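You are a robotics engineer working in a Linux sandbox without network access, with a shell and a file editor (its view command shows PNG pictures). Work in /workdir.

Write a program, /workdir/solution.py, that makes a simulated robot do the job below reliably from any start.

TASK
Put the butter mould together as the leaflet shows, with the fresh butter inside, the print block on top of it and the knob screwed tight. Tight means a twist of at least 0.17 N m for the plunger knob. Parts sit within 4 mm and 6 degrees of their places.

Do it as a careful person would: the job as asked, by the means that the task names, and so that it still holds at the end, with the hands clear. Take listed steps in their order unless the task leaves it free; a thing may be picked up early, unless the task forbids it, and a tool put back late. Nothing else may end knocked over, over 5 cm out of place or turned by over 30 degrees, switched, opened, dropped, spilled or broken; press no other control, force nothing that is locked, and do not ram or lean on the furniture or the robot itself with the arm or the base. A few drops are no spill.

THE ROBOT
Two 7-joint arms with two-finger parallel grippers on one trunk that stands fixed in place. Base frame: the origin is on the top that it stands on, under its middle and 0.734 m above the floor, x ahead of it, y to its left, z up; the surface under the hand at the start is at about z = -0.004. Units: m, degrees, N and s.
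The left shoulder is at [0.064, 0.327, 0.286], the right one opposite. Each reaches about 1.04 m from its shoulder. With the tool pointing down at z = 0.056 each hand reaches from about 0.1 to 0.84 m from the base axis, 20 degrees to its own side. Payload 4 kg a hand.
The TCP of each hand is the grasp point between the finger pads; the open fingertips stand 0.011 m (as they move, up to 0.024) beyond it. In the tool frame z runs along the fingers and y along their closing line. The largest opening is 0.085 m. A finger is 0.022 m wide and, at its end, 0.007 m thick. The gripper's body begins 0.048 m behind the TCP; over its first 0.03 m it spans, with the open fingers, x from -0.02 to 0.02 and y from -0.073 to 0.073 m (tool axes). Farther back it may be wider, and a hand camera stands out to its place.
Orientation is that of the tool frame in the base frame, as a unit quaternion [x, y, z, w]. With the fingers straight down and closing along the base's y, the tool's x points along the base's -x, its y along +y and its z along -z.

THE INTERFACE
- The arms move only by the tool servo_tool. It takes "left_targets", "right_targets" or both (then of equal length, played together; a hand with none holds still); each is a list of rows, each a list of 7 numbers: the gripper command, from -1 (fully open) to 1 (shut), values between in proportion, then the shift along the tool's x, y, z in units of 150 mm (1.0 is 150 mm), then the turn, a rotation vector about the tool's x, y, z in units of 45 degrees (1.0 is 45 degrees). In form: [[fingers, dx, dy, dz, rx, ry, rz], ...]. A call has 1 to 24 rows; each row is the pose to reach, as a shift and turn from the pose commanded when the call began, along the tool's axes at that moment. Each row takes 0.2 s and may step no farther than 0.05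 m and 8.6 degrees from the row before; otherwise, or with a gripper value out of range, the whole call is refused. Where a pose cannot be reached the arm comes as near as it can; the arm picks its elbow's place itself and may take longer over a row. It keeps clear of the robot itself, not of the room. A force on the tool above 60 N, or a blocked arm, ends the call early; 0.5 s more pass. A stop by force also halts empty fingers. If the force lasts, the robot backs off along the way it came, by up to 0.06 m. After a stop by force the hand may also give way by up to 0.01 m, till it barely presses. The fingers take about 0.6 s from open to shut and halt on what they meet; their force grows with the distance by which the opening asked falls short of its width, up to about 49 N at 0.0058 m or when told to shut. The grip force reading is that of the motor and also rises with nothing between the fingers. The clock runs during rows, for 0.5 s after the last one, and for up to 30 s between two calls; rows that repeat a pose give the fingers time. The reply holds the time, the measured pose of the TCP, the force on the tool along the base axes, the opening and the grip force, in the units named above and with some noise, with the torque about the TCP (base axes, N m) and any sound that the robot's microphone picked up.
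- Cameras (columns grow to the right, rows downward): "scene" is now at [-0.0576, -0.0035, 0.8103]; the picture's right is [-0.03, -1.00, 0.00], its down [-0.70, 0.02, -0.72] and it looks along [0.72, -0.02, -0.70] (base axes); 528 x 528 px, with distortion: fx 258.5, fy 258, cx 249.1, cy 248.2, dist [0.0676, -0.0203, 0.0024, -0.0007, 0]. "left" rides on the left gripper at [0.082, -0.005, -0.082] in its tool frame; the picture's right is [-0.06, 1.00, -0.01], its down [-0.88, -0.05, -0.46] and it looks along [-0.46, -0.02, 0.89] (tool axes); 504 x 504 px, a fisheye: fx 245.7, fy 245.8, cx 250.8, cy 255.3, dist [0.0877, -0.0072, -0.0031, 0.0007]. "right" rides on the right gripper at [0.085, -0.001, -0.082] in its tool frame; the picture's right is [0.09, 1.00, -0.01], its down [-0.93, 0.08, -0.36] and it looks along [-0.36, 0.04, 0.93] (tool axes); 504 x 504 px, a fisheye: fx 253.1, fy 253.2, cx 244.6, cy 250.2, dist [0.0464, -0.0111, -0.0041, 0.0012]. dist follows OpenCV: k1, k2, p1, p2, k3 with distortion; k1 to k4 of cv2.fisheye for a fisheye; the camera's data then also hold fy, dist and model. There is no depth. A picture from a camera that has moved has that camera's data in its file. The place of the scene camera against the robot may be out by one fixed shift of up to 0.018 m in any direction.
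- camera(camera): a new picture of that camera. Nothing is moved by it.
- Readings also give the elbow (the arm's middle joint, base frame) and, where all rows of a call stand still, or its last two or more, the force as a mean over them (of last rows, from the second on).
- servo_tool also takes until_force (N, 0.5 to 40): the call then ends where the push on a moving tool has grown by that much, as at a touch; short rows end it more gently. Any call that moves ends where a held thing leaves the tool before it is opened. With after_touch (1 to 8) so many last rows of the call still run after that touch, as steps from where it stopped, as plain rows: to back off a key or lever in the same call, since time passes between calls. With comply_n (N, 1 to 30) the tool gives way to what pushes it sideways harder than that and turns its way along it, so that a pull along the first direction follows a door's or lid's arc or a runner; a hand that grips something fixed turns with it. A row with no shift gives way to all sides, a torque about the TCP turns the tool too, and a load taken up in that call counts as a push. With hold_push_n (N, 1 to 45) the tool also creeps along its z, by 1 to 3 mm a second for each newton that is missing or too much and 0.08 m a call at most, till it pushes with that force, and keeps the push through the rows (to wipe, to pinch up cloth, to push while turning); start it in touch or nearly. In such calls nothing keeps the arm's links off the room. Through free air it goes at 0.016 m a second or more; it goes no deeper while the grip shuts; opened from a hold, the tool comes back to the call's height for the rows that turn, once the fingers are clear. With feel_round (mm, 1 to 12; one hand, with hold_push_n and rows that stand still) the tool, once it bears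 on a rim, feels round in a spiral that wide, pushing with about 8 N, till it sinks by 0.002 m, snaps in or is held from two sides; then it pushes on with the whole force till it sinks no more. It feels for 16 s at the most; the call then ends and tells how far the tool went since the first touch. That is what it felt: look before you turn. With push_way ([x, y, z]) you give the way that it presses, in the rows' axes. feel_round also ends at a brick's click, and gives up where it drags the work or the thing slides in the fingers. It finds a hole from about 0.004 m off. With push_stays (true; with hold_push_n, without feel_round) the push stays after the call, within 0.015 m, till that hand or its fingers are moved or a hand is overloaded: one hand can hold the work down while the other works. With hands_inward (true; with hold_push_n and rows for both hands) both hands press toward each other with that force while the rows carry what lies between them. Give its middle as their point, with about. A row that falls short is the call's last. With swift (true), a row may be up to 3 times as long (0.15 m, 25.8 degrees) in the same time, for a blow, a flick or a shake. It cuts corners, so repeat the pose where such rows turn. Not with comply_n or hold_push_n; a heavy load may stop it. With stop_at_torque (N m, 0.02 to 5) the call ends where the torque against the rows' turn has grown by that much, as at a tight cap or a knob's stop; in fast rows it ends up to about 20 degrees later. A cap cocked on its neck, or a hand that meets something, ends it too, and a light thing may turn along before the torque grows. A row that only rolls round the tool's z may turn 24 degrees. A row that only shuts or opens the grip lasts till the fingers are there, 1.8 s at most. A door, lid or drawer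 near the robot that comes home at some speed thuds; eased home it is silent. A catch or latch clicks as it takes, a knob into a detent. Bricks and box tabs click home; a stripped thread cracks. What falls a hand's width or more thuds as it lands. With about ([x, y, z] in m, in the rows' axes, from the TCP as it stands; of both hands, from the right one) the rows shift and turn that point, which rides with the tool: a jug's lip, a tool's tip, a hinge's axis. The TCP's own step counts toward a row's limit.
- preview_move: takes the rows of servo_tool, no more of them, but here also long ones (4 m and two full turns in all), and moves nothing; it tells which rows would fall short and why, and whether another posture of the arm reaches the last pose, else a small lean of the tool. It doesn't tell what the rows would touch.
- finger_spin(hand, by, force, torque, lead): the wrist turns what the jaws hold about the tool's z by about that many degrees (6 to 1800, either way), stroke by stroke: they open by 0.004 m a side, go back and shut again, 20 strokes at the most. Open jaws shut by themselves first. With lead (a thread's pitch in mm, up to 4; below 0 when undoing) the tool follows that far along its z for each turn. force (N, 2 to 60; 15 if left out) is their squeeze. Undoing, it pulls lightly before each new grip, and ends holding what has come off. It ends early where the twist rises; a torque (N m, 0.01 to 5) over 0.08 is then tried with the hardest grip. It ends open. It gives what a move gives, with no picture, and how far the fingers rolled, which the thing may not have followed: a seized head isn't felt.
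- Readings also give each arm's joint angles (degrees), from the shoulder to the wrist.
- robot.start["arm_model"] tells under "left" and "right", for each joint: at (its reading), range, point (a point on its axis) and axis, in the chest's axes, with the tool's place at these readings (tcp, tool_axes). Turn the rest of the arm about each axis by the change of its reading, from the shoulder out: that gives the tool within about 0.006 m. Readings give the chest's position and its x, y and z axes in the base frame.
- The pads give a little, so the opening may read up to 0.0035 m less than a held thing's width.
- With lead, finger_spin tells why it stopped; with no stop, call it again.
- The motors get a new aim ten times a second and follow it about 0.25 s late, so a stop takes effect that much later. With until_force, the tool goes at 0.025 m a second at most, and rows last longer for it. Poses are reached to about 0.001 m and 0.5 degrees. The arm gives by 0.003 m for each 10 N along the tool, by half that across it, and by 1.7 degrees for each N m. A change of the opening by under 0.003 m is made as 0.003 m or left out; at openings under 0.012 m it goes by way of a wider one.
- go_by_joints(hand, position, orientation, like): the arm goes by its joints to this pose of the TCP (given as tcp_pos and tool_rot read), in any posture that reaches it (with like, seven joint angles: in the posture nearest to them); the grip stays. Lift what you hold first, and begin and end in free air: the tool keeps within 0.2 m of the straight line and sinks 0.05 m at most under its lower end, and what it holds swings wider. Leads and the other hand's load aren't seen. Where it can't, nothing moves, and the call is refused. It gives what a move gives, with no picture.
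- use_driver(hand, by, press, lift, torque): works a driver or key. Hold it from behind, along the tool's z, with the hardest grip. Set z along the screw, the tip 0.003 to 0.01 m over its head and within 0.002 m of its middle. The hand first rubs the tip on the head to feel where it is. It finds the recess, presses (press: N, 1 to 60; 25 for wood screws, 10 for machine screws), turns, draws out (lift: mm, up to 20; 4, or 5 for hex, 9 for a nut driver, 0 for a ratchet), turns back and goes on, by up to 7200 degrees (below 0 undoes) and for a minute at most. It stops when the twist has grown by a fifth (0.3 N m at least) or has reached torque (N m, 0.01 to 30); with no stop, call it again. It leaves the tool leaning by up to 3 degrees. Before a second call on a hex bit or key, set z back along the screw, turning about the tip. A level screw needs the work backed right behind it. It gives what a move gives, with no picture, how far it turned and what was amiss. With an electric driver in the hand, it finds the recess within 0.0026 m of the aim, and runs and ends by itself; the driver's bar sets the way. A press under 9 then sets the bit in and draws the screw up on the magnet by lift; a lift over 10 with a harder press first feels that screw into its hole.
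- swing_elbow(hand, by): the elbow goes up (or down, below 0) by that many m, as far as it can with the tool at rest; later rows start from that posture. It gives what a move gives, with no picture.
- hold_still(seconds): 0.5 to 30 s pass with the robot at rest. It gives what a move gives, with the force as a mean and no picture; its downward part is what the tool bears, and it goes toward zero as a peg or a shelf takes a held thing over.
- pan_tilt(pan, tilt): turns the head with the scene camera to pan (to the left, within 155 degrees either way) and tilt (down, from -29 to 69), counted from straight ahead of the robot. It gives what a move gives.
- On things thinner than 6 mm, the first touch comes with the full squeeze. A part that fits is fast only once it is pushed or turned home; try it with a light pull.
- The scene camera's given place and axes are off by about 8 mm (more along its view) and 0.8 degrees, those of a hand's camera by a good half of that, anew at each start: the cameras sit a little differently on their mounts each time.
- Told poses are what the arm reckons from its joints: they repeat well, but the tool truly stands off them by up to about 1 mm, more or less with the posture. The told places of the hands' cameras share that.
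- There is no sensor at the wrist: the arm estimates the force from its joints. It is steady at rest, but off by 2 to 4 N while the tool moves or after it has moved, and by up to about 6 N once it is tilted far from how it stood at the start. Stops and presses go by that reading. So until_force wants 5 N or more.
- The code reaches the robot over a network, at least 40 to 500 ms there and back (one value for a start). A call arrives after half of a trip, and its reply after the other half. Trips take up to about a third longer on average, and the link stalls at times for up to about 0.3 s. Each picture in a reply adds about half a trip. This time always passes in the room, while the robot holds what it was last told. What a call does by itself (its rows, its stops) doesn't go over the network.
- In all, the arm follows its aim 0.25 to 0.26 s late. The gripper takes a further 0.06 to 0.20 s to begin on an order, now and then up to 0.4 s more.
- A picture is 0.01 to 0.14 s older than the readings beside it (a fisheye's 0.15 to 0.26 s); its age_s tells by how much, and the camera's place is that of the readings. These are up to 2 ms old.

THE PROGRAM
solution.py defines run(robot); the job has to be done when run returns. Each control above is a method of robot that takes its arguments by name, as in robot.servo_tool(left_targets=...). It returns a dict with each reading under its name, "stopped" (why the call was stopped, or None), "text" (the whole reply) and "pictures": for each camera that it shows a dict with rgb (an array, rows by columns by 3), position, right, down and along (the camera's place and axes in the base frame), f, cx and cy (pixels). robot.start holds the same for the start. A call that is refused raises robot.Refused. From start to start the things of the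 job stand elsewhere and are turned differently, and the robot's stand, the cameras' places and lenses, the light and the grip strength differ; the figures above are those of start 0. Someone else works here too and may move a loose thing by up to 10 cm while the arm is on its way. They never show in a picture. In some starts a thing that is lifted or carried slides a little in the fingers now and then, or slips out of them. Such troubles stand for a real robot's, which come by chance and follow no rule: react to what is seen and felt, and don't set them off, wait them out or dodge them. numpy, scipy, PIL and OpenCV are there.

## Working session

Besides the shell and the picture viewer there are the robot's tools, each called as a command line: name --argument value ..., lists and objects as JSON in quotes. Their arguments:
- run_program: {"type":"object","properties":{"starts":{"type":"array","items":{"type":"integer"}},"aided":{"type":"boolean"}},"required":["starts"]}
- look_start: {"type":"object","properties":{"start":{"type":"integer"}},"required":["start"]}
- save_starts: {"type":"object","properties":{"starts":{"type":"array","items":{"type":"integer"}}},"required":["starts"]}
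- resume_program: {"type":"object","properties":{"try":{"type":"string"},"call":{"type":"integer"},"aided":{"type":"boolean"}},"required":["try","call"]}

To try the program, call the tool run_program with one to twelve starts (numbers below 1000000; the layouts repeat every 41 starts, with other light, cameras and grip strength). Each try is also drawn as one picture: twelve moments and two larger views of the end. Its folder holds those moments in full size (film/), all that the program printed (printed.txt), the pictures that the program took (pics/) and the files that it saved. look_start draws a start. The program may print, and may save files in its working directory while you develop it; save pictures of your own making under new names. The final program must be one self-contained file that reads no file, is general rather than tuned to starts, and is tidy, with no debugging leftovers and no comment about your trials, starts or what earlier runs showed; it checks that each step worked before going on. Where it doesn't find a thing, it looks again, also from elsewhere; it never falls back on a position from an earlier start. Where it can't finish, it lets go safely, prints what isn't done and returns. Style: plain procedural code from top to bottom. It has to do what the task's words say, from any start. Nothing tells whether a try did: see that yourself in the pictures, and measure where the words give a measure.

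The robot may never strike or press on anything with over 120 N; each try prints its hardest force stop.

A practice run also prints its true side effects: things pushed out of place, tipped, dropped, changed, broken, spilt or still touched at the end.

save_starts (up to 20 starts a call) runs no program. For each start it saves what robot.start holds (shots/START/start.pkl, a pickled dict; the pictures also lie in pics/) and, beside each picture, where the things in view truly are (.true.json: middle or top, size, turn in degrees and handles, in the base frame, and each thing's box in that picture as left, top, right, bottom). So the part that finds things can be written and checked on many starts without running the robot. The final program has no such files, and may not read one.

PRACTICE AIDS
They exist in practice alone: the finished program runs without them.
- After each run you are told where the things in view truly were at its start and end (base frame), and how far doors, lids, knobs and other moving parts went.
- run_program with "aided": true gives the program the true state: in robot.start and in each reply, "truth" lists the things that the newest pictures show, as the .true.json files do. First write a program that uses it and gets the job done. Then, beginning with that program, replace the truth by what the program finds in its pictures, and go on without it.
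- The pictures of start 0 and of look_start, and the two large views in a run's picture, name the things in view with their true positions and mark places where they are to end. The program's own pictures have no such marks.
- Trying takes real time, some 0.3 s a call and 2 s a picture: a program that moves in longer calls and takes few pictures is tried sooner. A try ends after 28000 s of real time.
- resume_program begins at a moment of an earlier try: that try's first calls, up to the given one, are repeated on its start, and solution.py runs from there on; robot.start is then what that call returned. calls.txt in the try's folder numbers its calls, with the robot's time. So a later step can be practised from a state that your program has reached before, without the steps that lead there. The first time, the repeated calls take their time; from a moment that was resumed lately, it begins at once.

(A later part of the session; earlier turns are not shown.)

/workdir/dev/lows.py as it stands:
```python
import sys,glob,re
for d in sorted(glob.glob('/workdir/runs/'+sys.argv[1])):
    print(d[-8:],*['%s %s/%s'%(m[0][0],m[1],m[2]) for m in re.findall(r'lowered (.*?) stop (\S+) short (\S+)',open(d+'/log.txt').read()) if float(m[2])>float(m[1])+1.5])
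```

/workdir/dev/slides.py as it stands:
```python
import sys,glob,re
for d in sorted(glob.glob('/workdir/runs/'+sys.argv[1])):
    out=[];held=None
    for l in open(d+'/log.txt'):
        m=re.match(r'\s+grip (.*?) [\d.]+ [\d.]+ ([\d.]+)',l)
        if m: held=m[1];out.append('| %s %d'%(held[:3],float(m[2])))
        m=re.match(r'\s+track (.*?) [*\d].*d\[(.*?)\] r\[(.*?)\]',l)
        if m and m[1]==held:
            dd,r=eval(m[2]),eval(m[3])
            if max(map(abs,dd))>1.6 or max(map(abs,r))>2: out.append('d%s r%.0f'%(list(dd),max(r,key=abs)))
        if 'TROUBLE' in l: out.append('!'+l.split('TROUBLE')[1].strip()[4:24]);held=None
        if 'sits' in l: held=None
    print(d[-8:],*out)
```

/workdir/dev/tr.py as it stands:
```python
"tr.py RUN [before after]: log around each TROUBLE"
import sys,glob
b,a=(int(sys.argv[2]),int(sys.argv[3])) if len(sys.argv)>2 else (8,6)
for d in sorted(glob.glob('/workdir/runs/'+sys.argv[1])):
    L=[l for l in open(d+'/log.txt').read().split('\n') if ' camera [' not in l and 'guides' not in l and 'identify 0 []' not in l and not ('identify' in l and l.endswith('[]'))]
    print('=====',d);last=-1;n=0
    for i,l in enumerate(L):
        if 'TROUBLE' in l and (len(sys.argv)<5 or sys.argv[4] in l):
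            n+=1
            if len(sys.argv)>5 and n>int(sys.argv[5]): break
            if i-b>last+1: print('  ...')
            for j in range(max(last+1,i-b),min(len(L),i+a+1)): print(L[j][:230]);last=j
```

run_program --starts '[34,4,5,6,9,10,13,14,18,21]' --aided true

```text
start 34: the program ran to its end; ended at 865 s after 412 calls; force stops 0; side effects: none; picture: runs/030_start34/film.png
truly, at the start (base frame, m): mould base middle [0.423, -0.007, 0.024], turned 43.0 degrees; long mould side middle [0.205, -0.16, 0.041], turned 43.0 degrees; short mould end middle [0.325, -0.187, 0.035], turned -137.0 degrees; yoke middle [0.199, -0.254, 0.024], turned 169.0 degrees; long mould side middle [0.587, 0.202, 0.041], turned 43.0 degrees; short mould end middle [0.608, 0.081, 0.035], turned -137.0 degrees; yoke middle [0.704, 0.2, 0.024], turned -134.0 degrees; block of fresh butter middle [0.456, -0.226, 0.028], turned -42.0 degrees; print block middle [0.389, -0.292, 0.028], turned -176.0 degrees; plunger knob middle [0.656, 0.079, 0.027], turned 144.0 degrees; butter mould leaflet middle [0.254, 0.159, 0.13], turned 44.0 degrees; black work board middle [0.463, -0.05, 0.009], turned 43.0 degrees
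truly, at the end (base frame, m): mould base middle [0.424, -0.008, 0.024], turned 43.0 degrees; long mould side middle [0.403, 0.015, 0.059], turned -137.0 degrees; short mould end middle [0.385, -0.046, 0.064], turned -138.0 degrees; yoke middle [0.478, 0.041, 0.084], turned -137.0 degrees; long mould side middle [0.446, -0.032, 0.059], turned 43.0 degrees; short mould end middle [0.464, 0.028, 0.064], turned -138.0 degrees; yoke middle [0.371, -0.059, 0.084], turned -137.0 degrees; print block middle [0.424, -0.01, 0.097], turned -137.0 degrees; plunger knob middle [0.424, -0.01, 0.123], turned -34.0 degrees
The mould is together and the knob is tight.
cpu 33 calls 412

start 4: the program ran to its end; ended at 905 s after 407 calls; force stops 0; side effects: none; picture: runs/030_start4/film.png
truly, at the start (base frame, m): mould base middle [0.478, 0.053, 0.022], turned 41.0 degrees; long mould side middle [0.255, -0.091, 0.039], turned 41.0 degrees; short mould end middle [0.373, -0.123, 0.033], turned 41.0 degrees; yoke middle [0.281, -0.145, 0.022], turned 164.0 degrees; long mould side middle [0.65, 0.257, 0.039], turned 41.0 degrees; short mould end middle [0.666, 0.135, 0.033], turned -139.0 degrees; yoke middle [0.704, 0.205, 0.022], turned 117.0 degrees; block of fresh butter middle [0.431, -0.19, 0.026], turned 129.0 degrees; print block middle [0.62, -0.002, 0.026], turned -46.0 degrees; plunger knob middle [0.822, 0.039, 0.013], turned 17.0 degrees; black work board middle [0.516, 0.01, 0.007], turned 41.0 degrees; butter mould leaflet middle [0.277, 0.193, 0.128], turned 42.0 degrees
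truly, at the end (base frame, m): mould base middle [0.48, 0.053, 0.022], turned 41.0 degrees; long mould side middle [0.5, 0.028, 0.057], turned 41.0 degrees; short mould end middle [0.439, 0.017, 0.063], turned -139.0 degrees; yoke middle [0.425, 0.004, 0.082], turned -139.0 degrees; long mould side middle [0.459, 0.077, 0.057], turned -139.0 degrees; short mould end middle [0.52, 0.087, 0.063], turned -139.0 degrees; yoke middle [0.535, 0.1, 0.082], turned 41.0 degrees; print block middle [0.479, 0.051, 0.095], turned 42.0 degrees; plunger knob middle [0.479, 0.051, 0.121], turned -17.0 degrees; butter mould leaflet middle [0.277, 0.193, 0.128], turned 42.0 degrees
The mould is together and the knob is tight.
cpu 34 calls 407

start 5: the program ran to its end; ended at 873 s after 406 calls; force stops 0; side effects: none; picture: runs/030_start5/film.png
truly, at the start (base frame, m): mould base middle [0.397, 0.038, 0.02], turned 51.0 degrees; long mould side middle [0.197, -0.147, 0.038], turned 51.0 degrees; short mould end middle [0.322, -0.158, 0.032], turned -129.0 degrees; yoke middle [0.322, -0.23, 0.02], turned -84.0 degrees; long mould side middle [0.535, 0.274, 0.038], turned 51.0 degrees; short mould end middle [0.581, 0.147, 0.032], turned -127.0 degrees; yoke middle [0.725, 0.168, 0.02], turned -59.0 degrees; block of fresh butter middle [0.44, -0.251, 0.025], turned 118.0 degrees; print block middle [0.64, -0.014, 0.025], turned -67.0 degrees; plunger knob middle [0.582, -0.078, 0.023], turned 141.0 degrees; black work board middle [0.444, 0.001, 0.005], turned 51.0 degrees; butter mould leaflet middle [0.226, 0.222, 0.125], turned 57.0 degrees
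truly, at the end (base frame, m): mould base middle [0.398, 0.037, 0.02], turned 51.0 degrees; long mould side middle [0.373, 0.059, 0.056], turned -129.0 degrees; short mould end middle [0.364, -0.006, 0.062], turned -129.0 degrees; yoke middle [0.351, -0.021, 0.082], turned -129.0 degrees; long mould side middle [0.424, 0.016, 0.056], turned 51.0 degrees; short mould end middle [0.433, 0.081, 0.062], turned -129.0 degrees; yoke middle [0.446, 0.096, 0.082], turned -129.0 degrees; print block middle [0.398, 0.037, 0.095], turned -131.0 degrees; plunger knob middle [0.398, 0.037, 0.121], turned -49.0 degrees; butter mould leaflet middle [0.226, 0.222, 0.125], turned 57.0 degrees
The mould is together and the knob is tight.
cpu 32 calls 406

start 6: the program ran to its end; ended at 877 s after 408 calls; force stops 0; side effects: none; picture: runs/030_start6/film.png
truly, at the start (base frame, m): mould base middle [0.449, 0.039, 0.02], turned 41.0 degrees; long mould side middle [0.232, -0.1, 0.037], turned 41.0 degrees; short mould end middle [0.347, -0.131, 0.032], turned 41.0 degrees; yoke middle [0.35, -0.284, 0.02], turned -10.0 degrees; long mould side middle [0.616, 0.234, 0.037], turned 41.0 degrees; short mould end middle [0.631, 0.116, 0.032], turned -141.0 degrees; yoke middle [0.804, 0.141, 0.02], turned 119.0 degrees; block of fresh butter middle [0.669, -0.034, 0.025], turned -164.0 degrees; print block middle [0.485, -0.179, 0.025], turned -8.0 degrees; plunger knob middle [0.611, 0.176, 0.024], turned -74.0 degrees; black work board middle [0.486, -0.004, 0.006], turned 41.0 degrees; butter mould leaflet middle [0.267, 0.218, 0.128], turned 38.0 degrees
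truly, at the end (base frame, m): mould base middle [0.451, 0.038, 0.02], turned 41.0 degrees; long mould side middle [0.471, 0.014, 0.054], turned 41.0 degrees; short mould end middle [0.411, 0.003, 0.06], turned -140.0 degrees; yoke middle [0.397, -0.008, 0.079], turned 41.0 degrees; long mould side middle [0.431, 0.061, 0.054], turned -139.0 degrees; short mould end middle [0.49, 0.072, 0.06], turned -140.0 degrees; yoke middle [0.504, 0.084, 0.079], turned 41.0 degrees; print block middle [0.45, 0.036, 0.091], turned 41.0 degrees; plunger knob middle [0.45, 0.036, 0.116], turned 46.0 degrees; butter mould leaflet middle [0.267, 0.218, 0.128], turned 38.0 degrees
The mould is together and the knob is tight.
cpu 33 calls 408

start 9: the program ran to its end; ended at 847 s after 396 calls; force stops 0; side effects: none; picture: runs/030_start9/film.png
truly, at the start (base frame, m): mould base middle [0.422, 0.048, 0.024], turned 42.0 degrees; long mould side middle [0.198, -0.098, 0.042], turned 42.0 degrees; short mould end middle [0.318, -0.129, 0.036], turned 42.0 degrees; yoke middle [0.464, -0.191, 0.024], turned 140.0 degrees; long mould side middle [0.594, 0.253, 0.042], turned 42.0 degrees; short mould end middle [0.612, 0.155, 0.036], turned 51.0 degrees; yoke middle [0.702, 0.138, 0.024], turned -135.0 degrees; block of fresh butter middle [0.587, -0.102, 0.029], turned 49.0 degrees; print block middle [0.572, -0.027, 0.029], turned -141.0 degrees; plunger knob middle [0.706, 0.051, 0.027], turned 170.0 degrees; black work board middle [0.461, 0.004, 0.009], turned 42.0 degrees; butter mould leaflet middle [0.259, 0.224, 0.13], turned 40.0 degrees
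truly, at the end (base frame, m): mould base middle [0.423, 0.048, 0.024], turned 41.0 degrees; long mould side middle [0.444, 0.023, 0.059], turned 41.0 degrees; short mould end middle [0.383, 0.012, 0.065], turned -139.0 degrees; yoke middle [0.368, -0.001, 0.085], turned -139.0 degrees; long mould side middle [0.402, 0.072, 0.059], turned -139.0 degrees; short mould end middle [0.464, 0.083, 0.065], turned 41.0 degrees; yoke middle [0.479, 0.096, 0.085], turned -139.0 degrees; print block middle [0.424, 0.048, 0.097], turned -139.0 degrees; plunger knob middle [0.424, 0.048, 0.123], turned 139.0 degrees; butter mould leaflet middle [0.259, 0.224, 0.13], turned 40.0 degrees
The mould is together and the knob is tight.
cpu 33 calls 396

start 10: the program ran to its end; ended at 940 s after 431 calls; force stops 0; side effects: none; picture: runs/030_start10/film.png
truly, at the start (base frame, m): mould base middle [0.439, 0.022, 0.019], turned 43.0 degrees; long mould side middle [0.226, -0.122, 0.036], turned 43.0 degrees; short mould end middle [0.342, -0.151, 0.03], turned 43.0 degrees; yoke middle [0.488, -0.154, 0.019], turned 118.0 degrees; long mould side middle [0.602, 0.223, 0.036], turned -138.0 degrees; short mould end middle [0.62, 0.105, 0.03], turned -137.0 degrees; yoke middle [0.736, 0.193, 0.019], turned 94.0 degrees; block of fresh butter middle [0.343, -0.305, 0.023], turned -142.0 degrees; print block middle [0.606, -0.034, 0.023], turned 81.0 degrees; plunger knob middle [0.666, 0.053, 0.022], turned 177.0 degrees; butter mould leaflet middle [0.28, 0.224, 0.126], turned 47.0 degrees; black work board middle [0.478, -0.019, 0.004], turned 43.0 degrees
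truly, at the end (base frame, m): mould base middle [0.441, 0.021, 0.019], turned 42.0 degrees; long mould side middle [0.462, -0.002, 0.053], turned 42.0 degrees; short mould end middle [0.402, -0.014, 0.058], turned -138.0 degrees; yoke middle [0.389, -0.026, 0.077], turned -138.0 degrees; long mould side middle [0.42, 0.045, 0.053], turned -138.0 degrees; short mould end middle [0.48, 0.056, 0.058], turned -138.0 degrees; yoke middle [0.494, 0.069, 0.077], turned 42.0 degrees; print block middle [0.44, 0.021, 0.089], turned 41.0 degrees; plunger knob middle [0.44, 0.021, 0.115], turned -99.0 degrees; butter mould leaflet middle [0.28, 0.224, 0.126], turned 47.0 degrees
Setback: the knob is not where it was.
The mould is together and the knob is tight.
cpu 43 calls 431

start 13: the program ran to its end; ended at 790 s after 408 calls; force stops 0; side effects: none; picture: runs/030_start13/film.png
truly, at the start (base frame, m): mould base middle [0.437, 0.035, 0.022], turned 43.0 degrees; long mould side middle [0.22, -0.117, 0.04], turned 43.0 degrees; short mould end middle [0.339, -0.144, 0.034], turned 43.0 degrees; yoke middle [0.382, -0.283, 0.022], turned -54.0 degrees; long mould side middle [0.601, 0.243, 0.04], turned 43.0 degrees; short mould end middle [0.622, 0.122, 0.034], turned -139.0 degrees; yoke middle [0.707, 0.267, 0.022], turned -49.0 degrees; block of fresh butter middle [0.293, -0.213, 0.027], turned -151.0 degrees; print block middle [0.632, -0.039, 0.027], turned 20.0 degrees; plunger knob middle [0.754, 0.054, 0.026], turned 100.0 degrees; black work board middle [0.477, -0.007, 0.008], turned 43.0 degrees; butter mould leaflet middle [0.285, 0.227, 0.129], turned 45.0 degrees
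truly, at the end (base frame, m): mould base middle [0.439, 0.034, 0.022], turned 43.0 degrees; long mould side middle [0.46, 0.01, 0.057], turned 43.0 degrees; short mould end middle [0.399, -0.002, 0.063], turned -138.0 degrees; yoke middle [0.385, -0.015, 0.083], turned 43.0 degrees; long mould side middle [0.417, 0.058, 0.057], turned -137.0 degrees; short mould end middle [0.478, 0.071, 0.063], turned -138.0 degrees; yoke middle [0.492, 0.084, 0.083], turned -137.0 degrees; print block middle [0.438, 0.034, 0.095], turned 43.0 degrees; plunger knob middle [0.438, 0.034, 0.121], turned -113.0 degrees; butter mould leaflet middle [0.285, 0.227, 0.129], turned 45.0 degrees
The mould is together and the knob is tight.
cpu 34 calls 408

start 14: the program ran to its end; ended at 948 s after 473 calls; force stops 0; side effects: none; picture: runs/030_start14/film.png
truly, at the start (base frame, m): mould base middle [0.488, -0.035, 0.025], turned 85.0 degrees; long mould side middle [0.428, -0.296, 0.043], turned 85.0 degrees; short mould end middle [0.536, -0.236, 0.037], turned 85.0 degrees; yoke middle [0.59, -0.372, 0.025], turned -49.0 degrees; long mould side middle [0.47, 0.233, 0.043], turned 85.0 degrees; short mould end middle [0.557, 0.178, 0.037], turned -85.0 degrees; yoke middle [0.692, 0.26, 0.025], turned -53.0 degrees; block of fresh butter middle [0.637, -0.252, 0.03], turned 82.0 degrees; print block middle [0.632, 0.004, 0.03], turned -90.0 degrees; plunger knob middle [0.62, 0.185, 0.029], turned -101.0 degrees; butter mould leaflet middle [0.242, 0.064, 0.132], turned 81.0 degrees; black work board middle [0.547, -0.039, 0.011], turned 85.0 degrees
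truly, at the end (base frame, m): mould base middle [0.489, -0.036, 0.025], turned 85.0 degrees; long mould side middle [0.522, -0.039, 0.061], turned 85.0 degrees; short mould end middle [0.484, -0.09, 0.067], turned 85.0 degrees; yoke middle [0.483, -0.109, 0.086], turned -95.0 degrees; long mould side middle [0.457, -0.033, 0.061], turned -95.0 degrees; short mould end middle [0.494, 0.019, 0.067], turned -95.0 degrees; yoke middle [0.495, 0.038, 0.086], turned -95.0 degrees; print block middle [0.489, -0.037, 0.099], turned -96.0 degrees; plunger knob middle [0.489, -0.037, 0.125], turned 20.0 degrees
Setback: the yoke slipped out of the fingers.
Setback: the knob slipped out of the fingers.
The mould is together and the knob is tight.
cpu 53 calls 473

start 18: the program ran to its end; ended at 926 s after 467 calls; force stops 0; side effects: none; picture: runs/030_start18/film.png
truly, at the start (base frame, m): mould base middle [0.431, 0.042, 0.023], turned 50.0 degrees; long mould side middle [0.238, -0.131, 0.04], turned 50.0 degrees; short mould end middle [0.357, -0.143, 0.035], turned 50.0 degrees; yoke middle [0.253, -0.248, 0.023], turned -30.0 degrees; long mould side middle [0.574, 0.273, 0.04], turned 50.0 degrees; short mould end middle [0.599, 0.148, 0.035], turned -130.0 degrees; yoke middle [0.698, 0.241, 0.023], turned 70.0 degrees; block of fresh butter middle [0.526, -0.145, 0.028], turned -2.0 degrees; print block middle [0.617, -0.024, 0.028], turned 52.0 degrees; plunger knob middle [0.658, 0.122, 0.026], turned 29.0 degrees; butter mould leaflet middle [0.267, 0.244, 0.13], turned 41.0 degrees; black work board middle [0.475, 0.005, 0.009], turned 50.0 degrees
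truly, at the end (base frame, m): mould base middle [0.432, 0.042, 0.023], turned 51.0 degrees; long mould side middle [0.456, 0.022, 0.057], turned 50.0 degrees; short mould end middle [0.398, 0.001, 0.063], turned 50.0 degrees; yoke middle [0.477, 0.097, 0.082], turned 51.0 degrees; long mould side middle [0.408, 0.062, 0.057], turned -130.0 degrees; short mould end middle [0.465, 0.083, 0.063], turned -130.0 degrees; yoke middle [0.386, -0.013, 0.082], turned 51.0 degrees; print block middle [0.432, 0.042, 0.094], turned 50.0 degrees; plunger knob middle [0.432, 0.042, 0.12], turned 153.0 degrees; butter mould leaflet middle [0.267, 0.244, 0.13], turned 41.0 degrees
Setback: the print block is not where it was.
Setback: the fingers met something on their way to the print block.
The mould is together and the knob is tight.
cpu 49 calls 467

start 21: the program ran to its end; ended at 873 s after 401 calls; force stops 0; side effects: none; picture: runs/030_start21/film.png
truly, at the start (base frame, m): mould base middle [0.437, -0.086, 0.021], turned 92.0 degrees; long mould side middle [0.405, -0.354, 0.039], turned 92.0 degrees; short mould end middle [0.507, -0.282, 0.033], turned -90.0 degrees; yoke middle [0.504, -0.408, 0.021], turned 117.0 degrees; long mould side middle [0.391, 0.179, 0.039], turned 92.0 degrees; short mould end middle [0.482, 0.113, 0.033], turned 91.0 degrees; yoke middle [0.473, 0.245, 0.021], turned -73.0 degrees; block of fresh butter middle [0.646, -0.262, 0.026], turned -132.0 degrees; print block middle [0.607, -0.004, 0.026], turned 74.0 degrees; plunger knob middle [0.618, 0.212, 0.024], turned -157.0 degrees; black work board middle [0.497, -0.085, 0.006], turned 92.0 degrees; butter mould leaflet middle [0.189, -0.055,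 0.127], turned 89.0 degrees
truly, at the end (base frame, m): mould base middle [0.438, -0.087, 0.021], turned 91.0 degrees; long mould side middle [0.406, -0.088, 0.056], turned -89.0 degrees; short mould end middle [0.439, -0.142, 0.062], turned -90.0 degrees; yoke middle [0.439, -0.161, 0.082], turned 91.0 degrees; long mould side middle [0.471, -0.087, 0.056], turned 91.0 degrees; short mould end middle [0.437, -0.033, 0.062], turned 90.0 degrees; yoke middle [0.436, -0.013, 0.082], turned -89.0 degrees; print block middle [0.438, -0.087, 0.095], turned 92.0 degrees; plunger knob middle [0.438, -0.087, 0.121], turned 127.0 degrees
The mould is together and the knob is tight.
cpu 33 calls 401
```

```bash
cd /workdir; for d in runs/030*; do echo $d $(grep "grip butter" $d/log.txt | tr -s ' ' | tr '\n' ';' | sed 's/grip butter//g') "|" $(awk '/grip butter/{f=1} /lowered butter/{f=0} f' $d/log.txt | grep -o "w4[0-9.]* g[0-9.]*" | cut -d' ' -f2 | tr '\n' ' ') $(grep "sits ('butter" $d/log.txt | tail -1 | sed 's/.*d\[/d[/'); done; python3 dev/tr.py 030_start18 10 12 "met some"; python3 dev/lows.py '030*'; python3 dev/slides.py '030*' | tail -12 | cut -c1-250
```

```text
runs/030_start10 48.2 46.7 3.2; | g2.8 g2.5 g2.5 g2.5 g2.5 g2.6 d[0.7, 0.3, -0.6] r[-0.7, -0.6, -0.7]
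runs/030_start13 49.7 48.3 0.7; 49.7 48.1 3.9; | g3.9 g2.9 g2.6 g2.8 g3.3 g2.6 g3.0 d[0.4, 0.2, -0.3] r[-0.2, -0.2, -0.2]
runs/030_start14 50.3 49 2.8; | g2.3 g2.6 g1.7 g2.4 g2.3 g2.3 d[0.1, -0.5, 0.1] r[0.3, -0.0, -0.4]
runs/030_start18 48.3 46.8 3; | g2.7 g2.3 g2.2 g2.6 g2.4 g2.5 d[0.2, 0.2, 0.3] r[-0.3, 0.3, -0.2]
runs/030_start21 50.3 48.8 2.8; | g2.9 g2.5 g2.4 g2.5 g2.4 g2.1 d[-0.1, -0.8, 0.3] r[-0.2, 0.5, 0.0]
runs/030_start34 49.8 48.7 1.3; 49.8 48.4 2.1; | g2.1 g2.1 g2.0 g1.3 g2.5 g2.0 g1.8 d[0.4, 0.4, -0.2] r[-0.0, -0.2, 0.1]
runs/030_start4 49.7 48.9 1.9; | g2.1 g1.8 g1.4 g1.3 g1.7 g1.7 d[0.5, -0.6, 0.4] r[-0.3, 0.1, -0.3]
runs/030_start5 51 49.6 2.9; | g1.9 g2.5 g1.5 g2.3 g2.3 g2.3 d[-0.8, -0.1, 0.7] r[0.2, 0.1, 0.2]
runs/030_start6 48.1 47.4 2.4; | g1.8 g1.6 g1.9 g1.6 g1.5 g2.0 d[-0.7, -0.0, 1.1] r[-0.2, -0.4, 0.3]
runs/030_start9 50 48.8 2; | g2.1 g2.0 g1.4 g1.6 g2.4 g1.9 d[-0.6, -0.0, -0.8] r[-0.1, 0.1, 0.0]
===== /workdir/runs/030_start18
  ...
    sits ('print block', 0, 0, 70, 0) [141.3, 13.8, -66.2] d[100.9, -99.9, -66.2] r[0.0, -0.0, 2.3]
309 t520.0 servo r  p[580.5, 50.2, 189.6] F[-0.7, 0.3, 1.8] w85.3 g0.0
310 t529.2 go_by r  p[546.3, -157.2, 254.4] F[0.4, 0.5, 2.0] w85.3 g0.0 q[3, 40, 1, 67, -29, 89, -58]
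    pick print block left cost 2.26 [572.4, 55.9, 23.4] d[9.3, -0.0, 35.6] r[-180.0, 0.0, 0.0] 0.05815
311 t534.0 go_by l  p[578.0, 63.4, 190.1] F[0.1, -0.1, -0.3] w85.3 g0.2 q[28, 42, 2, 66, -1, 72, -79]
    track print block *0.99 d[-0.1, -0.5, 0.0] r[-0.0, 0.0, 0.1] | 0.99 
314 t536.7 servo l  p[578.6, 62.2, 85.6] F[0.3, 1.4, -0.9] w85.3 g0.0
    track print block *1.00 d[-0.5, -0.2, 0.0] r[-0.0, 0.0, -0.0] | 1.00 
317 t539.2 servo l  p[578.0, 62.5, 76.2] F[0.2, 1.0, 0.1] w58.4 g0.1
318 t541.8 servo l {'until_force': 8} p[578.1, 62.2, 50.8] F[-1.0, 1.0, 1.0] w58.4 g0.3 ["stopped in row 8 (left hand): the force on the tool changed by as much as was asked; the commanded pose now lies on the row's line, as far a
    TROUBLE the fingers met something on their way to the print block
319 t542.8 servo l  p[578.4, 62.0, 50.7] F[0.1, 0.0, -0.6] w67.2 g0.1
320 t544.6 servo l  p[577.5, 63.0, 90.2] F[-0.2, 0.5, -0.5] w67.2 g0.0
321 t545.8 servo l  p[577.8, 62.8, 90.4] F[-0.3, 0.5, 0.0] w85.3 g0.1
322 t547.4 servo l  p[578.2, 63.1, 190.0] F[0.0, 0.0, 0.1] w85.3 g0.1
323 t551.1 go_by r  p[419.7, -440.1, 380.4] F[-0.5, 0.1, 2.4] w85.3 g0.2 q[-15, 9, 3, 84, -1, 88, 1]
324 t556.0 go_by l  p[545.0, 83.9, 220.3] F[0.2, 0.0, -0.8] w85.3 g0.0 q[28, 35, 2, 73, -2, 72, -159]
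327 t562.6 go_by l  p[601.0, 82.8, 219.7] F[-0.6, 0.3, -1.4] w85.3 g0.1 q[24, 43, -1, 58, 1, 78, -69]
330 t569.0 go_by l  p[600.2, 26.2, 220.2] F[-0.2, 0.2, 0.6] w85.3 g0.1 q[29, 47, -1, 51, 1, 82, 16]
333 t575.4 go_by l  p[543.5, 26.9, 219.8] F[0.5, 0.5, -1.2] w85.3 g0.2 q[31, 39, -2, 66, 1, 75, 103]
    seek print block [572.6, 55.0, 23.4] 1.05[0.573 0.055 0.024] 0.95[0.573 0.055 0.025] 0.95[0.573 0.055 0.024]
336 t585.8 go_by l  p[576.6, 64.4, 140.7] F[0.0, 0.9, -0.4] w85.3 g0.1 q[27, 45, -1, 70, 1, 65, 85]
339 t593.9 go_by l  p[562.9, 54.0, 141.4] F[-0.3, 1.5, 0.0] w85.3 g0.0 q[29, 44, 1, 72, -1, 64, -36]
_start10 e -0.5/1.7
_start13 y 1.5/7.7 y 3.5/14.3 y 3.5/7.9
_start14
_start18
_start21 y 4/8.5 y 4/8
_start34 e -0.5/1.7 y 1/14.2 y 1/13.9
0_start4 k 6.8/9.1
0_start5 k 7/9.6
0_start6 y 4.5/8 y 4.5/8
0_start9
_start10 | sid 22 | sid 47 | end 19 | end 58 | yok 15 | yok 17 | but 3 | pri 18 !knob is not where it | kno 11 d[0.4, 1.0, -0.4] r2
_start13 | sid 24 | sid 46 | end 21 | end 14 | yok 17 d[0.0, -0.2, -2.9] r-0 | yok 17 d[1.7, 0.4, 0.2] r-2 | but 0 | but 3 | pri 15 | kno 15
_start14 | sid 41 | sid 22 | end 19 | end 15 | yok 11 !yoke slipped out of  | yok 13 | yok 13 | but 2 | pri 12 | kno 20 !knob slipped out of  | kno 5 | kno 13 d[0.0, 0.1, -1.9] r-1
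_start18 | sid 19 | sid 16 | end 16 | end 17 | yok 13 | yok 16 d[0.3, 0.5, -1.7] r2 | but 3 !print block is not w !fingers met somethin | pri 15 | kno 18
_start21 | sid 20 | sid 19 | end 52 | end 12 | yok 11 | yok 12 | but 2 | pri 17 | kno 18 d[-0.5, 0.0, -2.0] r-0
_start34 | sid 23 | sid 22 | end 30 | end 30 | yok 19 d[0.5, -0.1, -2.2] r-1 | yok 18 | but 1 | but 2 | pri 16 | kno 20
0_start4 | sid 21 | sid 40 | end 18 | end 55 | yok 12 | yok 17 | but 1 | pri 15 | kno 8 | kno 14 d[1.1, -0.3, -0.5] r-2
0_start5 | sid 30 | sid 28 | end 16 | end 39 | yok 22 | yok 16 | but 2 | pri 18 | kno 16
0_start6 | sid 28 | sid 30 | end 38 | end 38 | yok 16 | yok 16 | but 2 | pri 19 | kno 18
0_start9 | sid 22 | sid 41 | end 19 | end 54 | yok 17 d[0.2, -0.1, -4.4] r0 | yok 17 | but 2 | pri 16 | kno 20 d[-0.1, 1.4, 0.4] r2 d[0.4, -0.0, -1.9] r1
```

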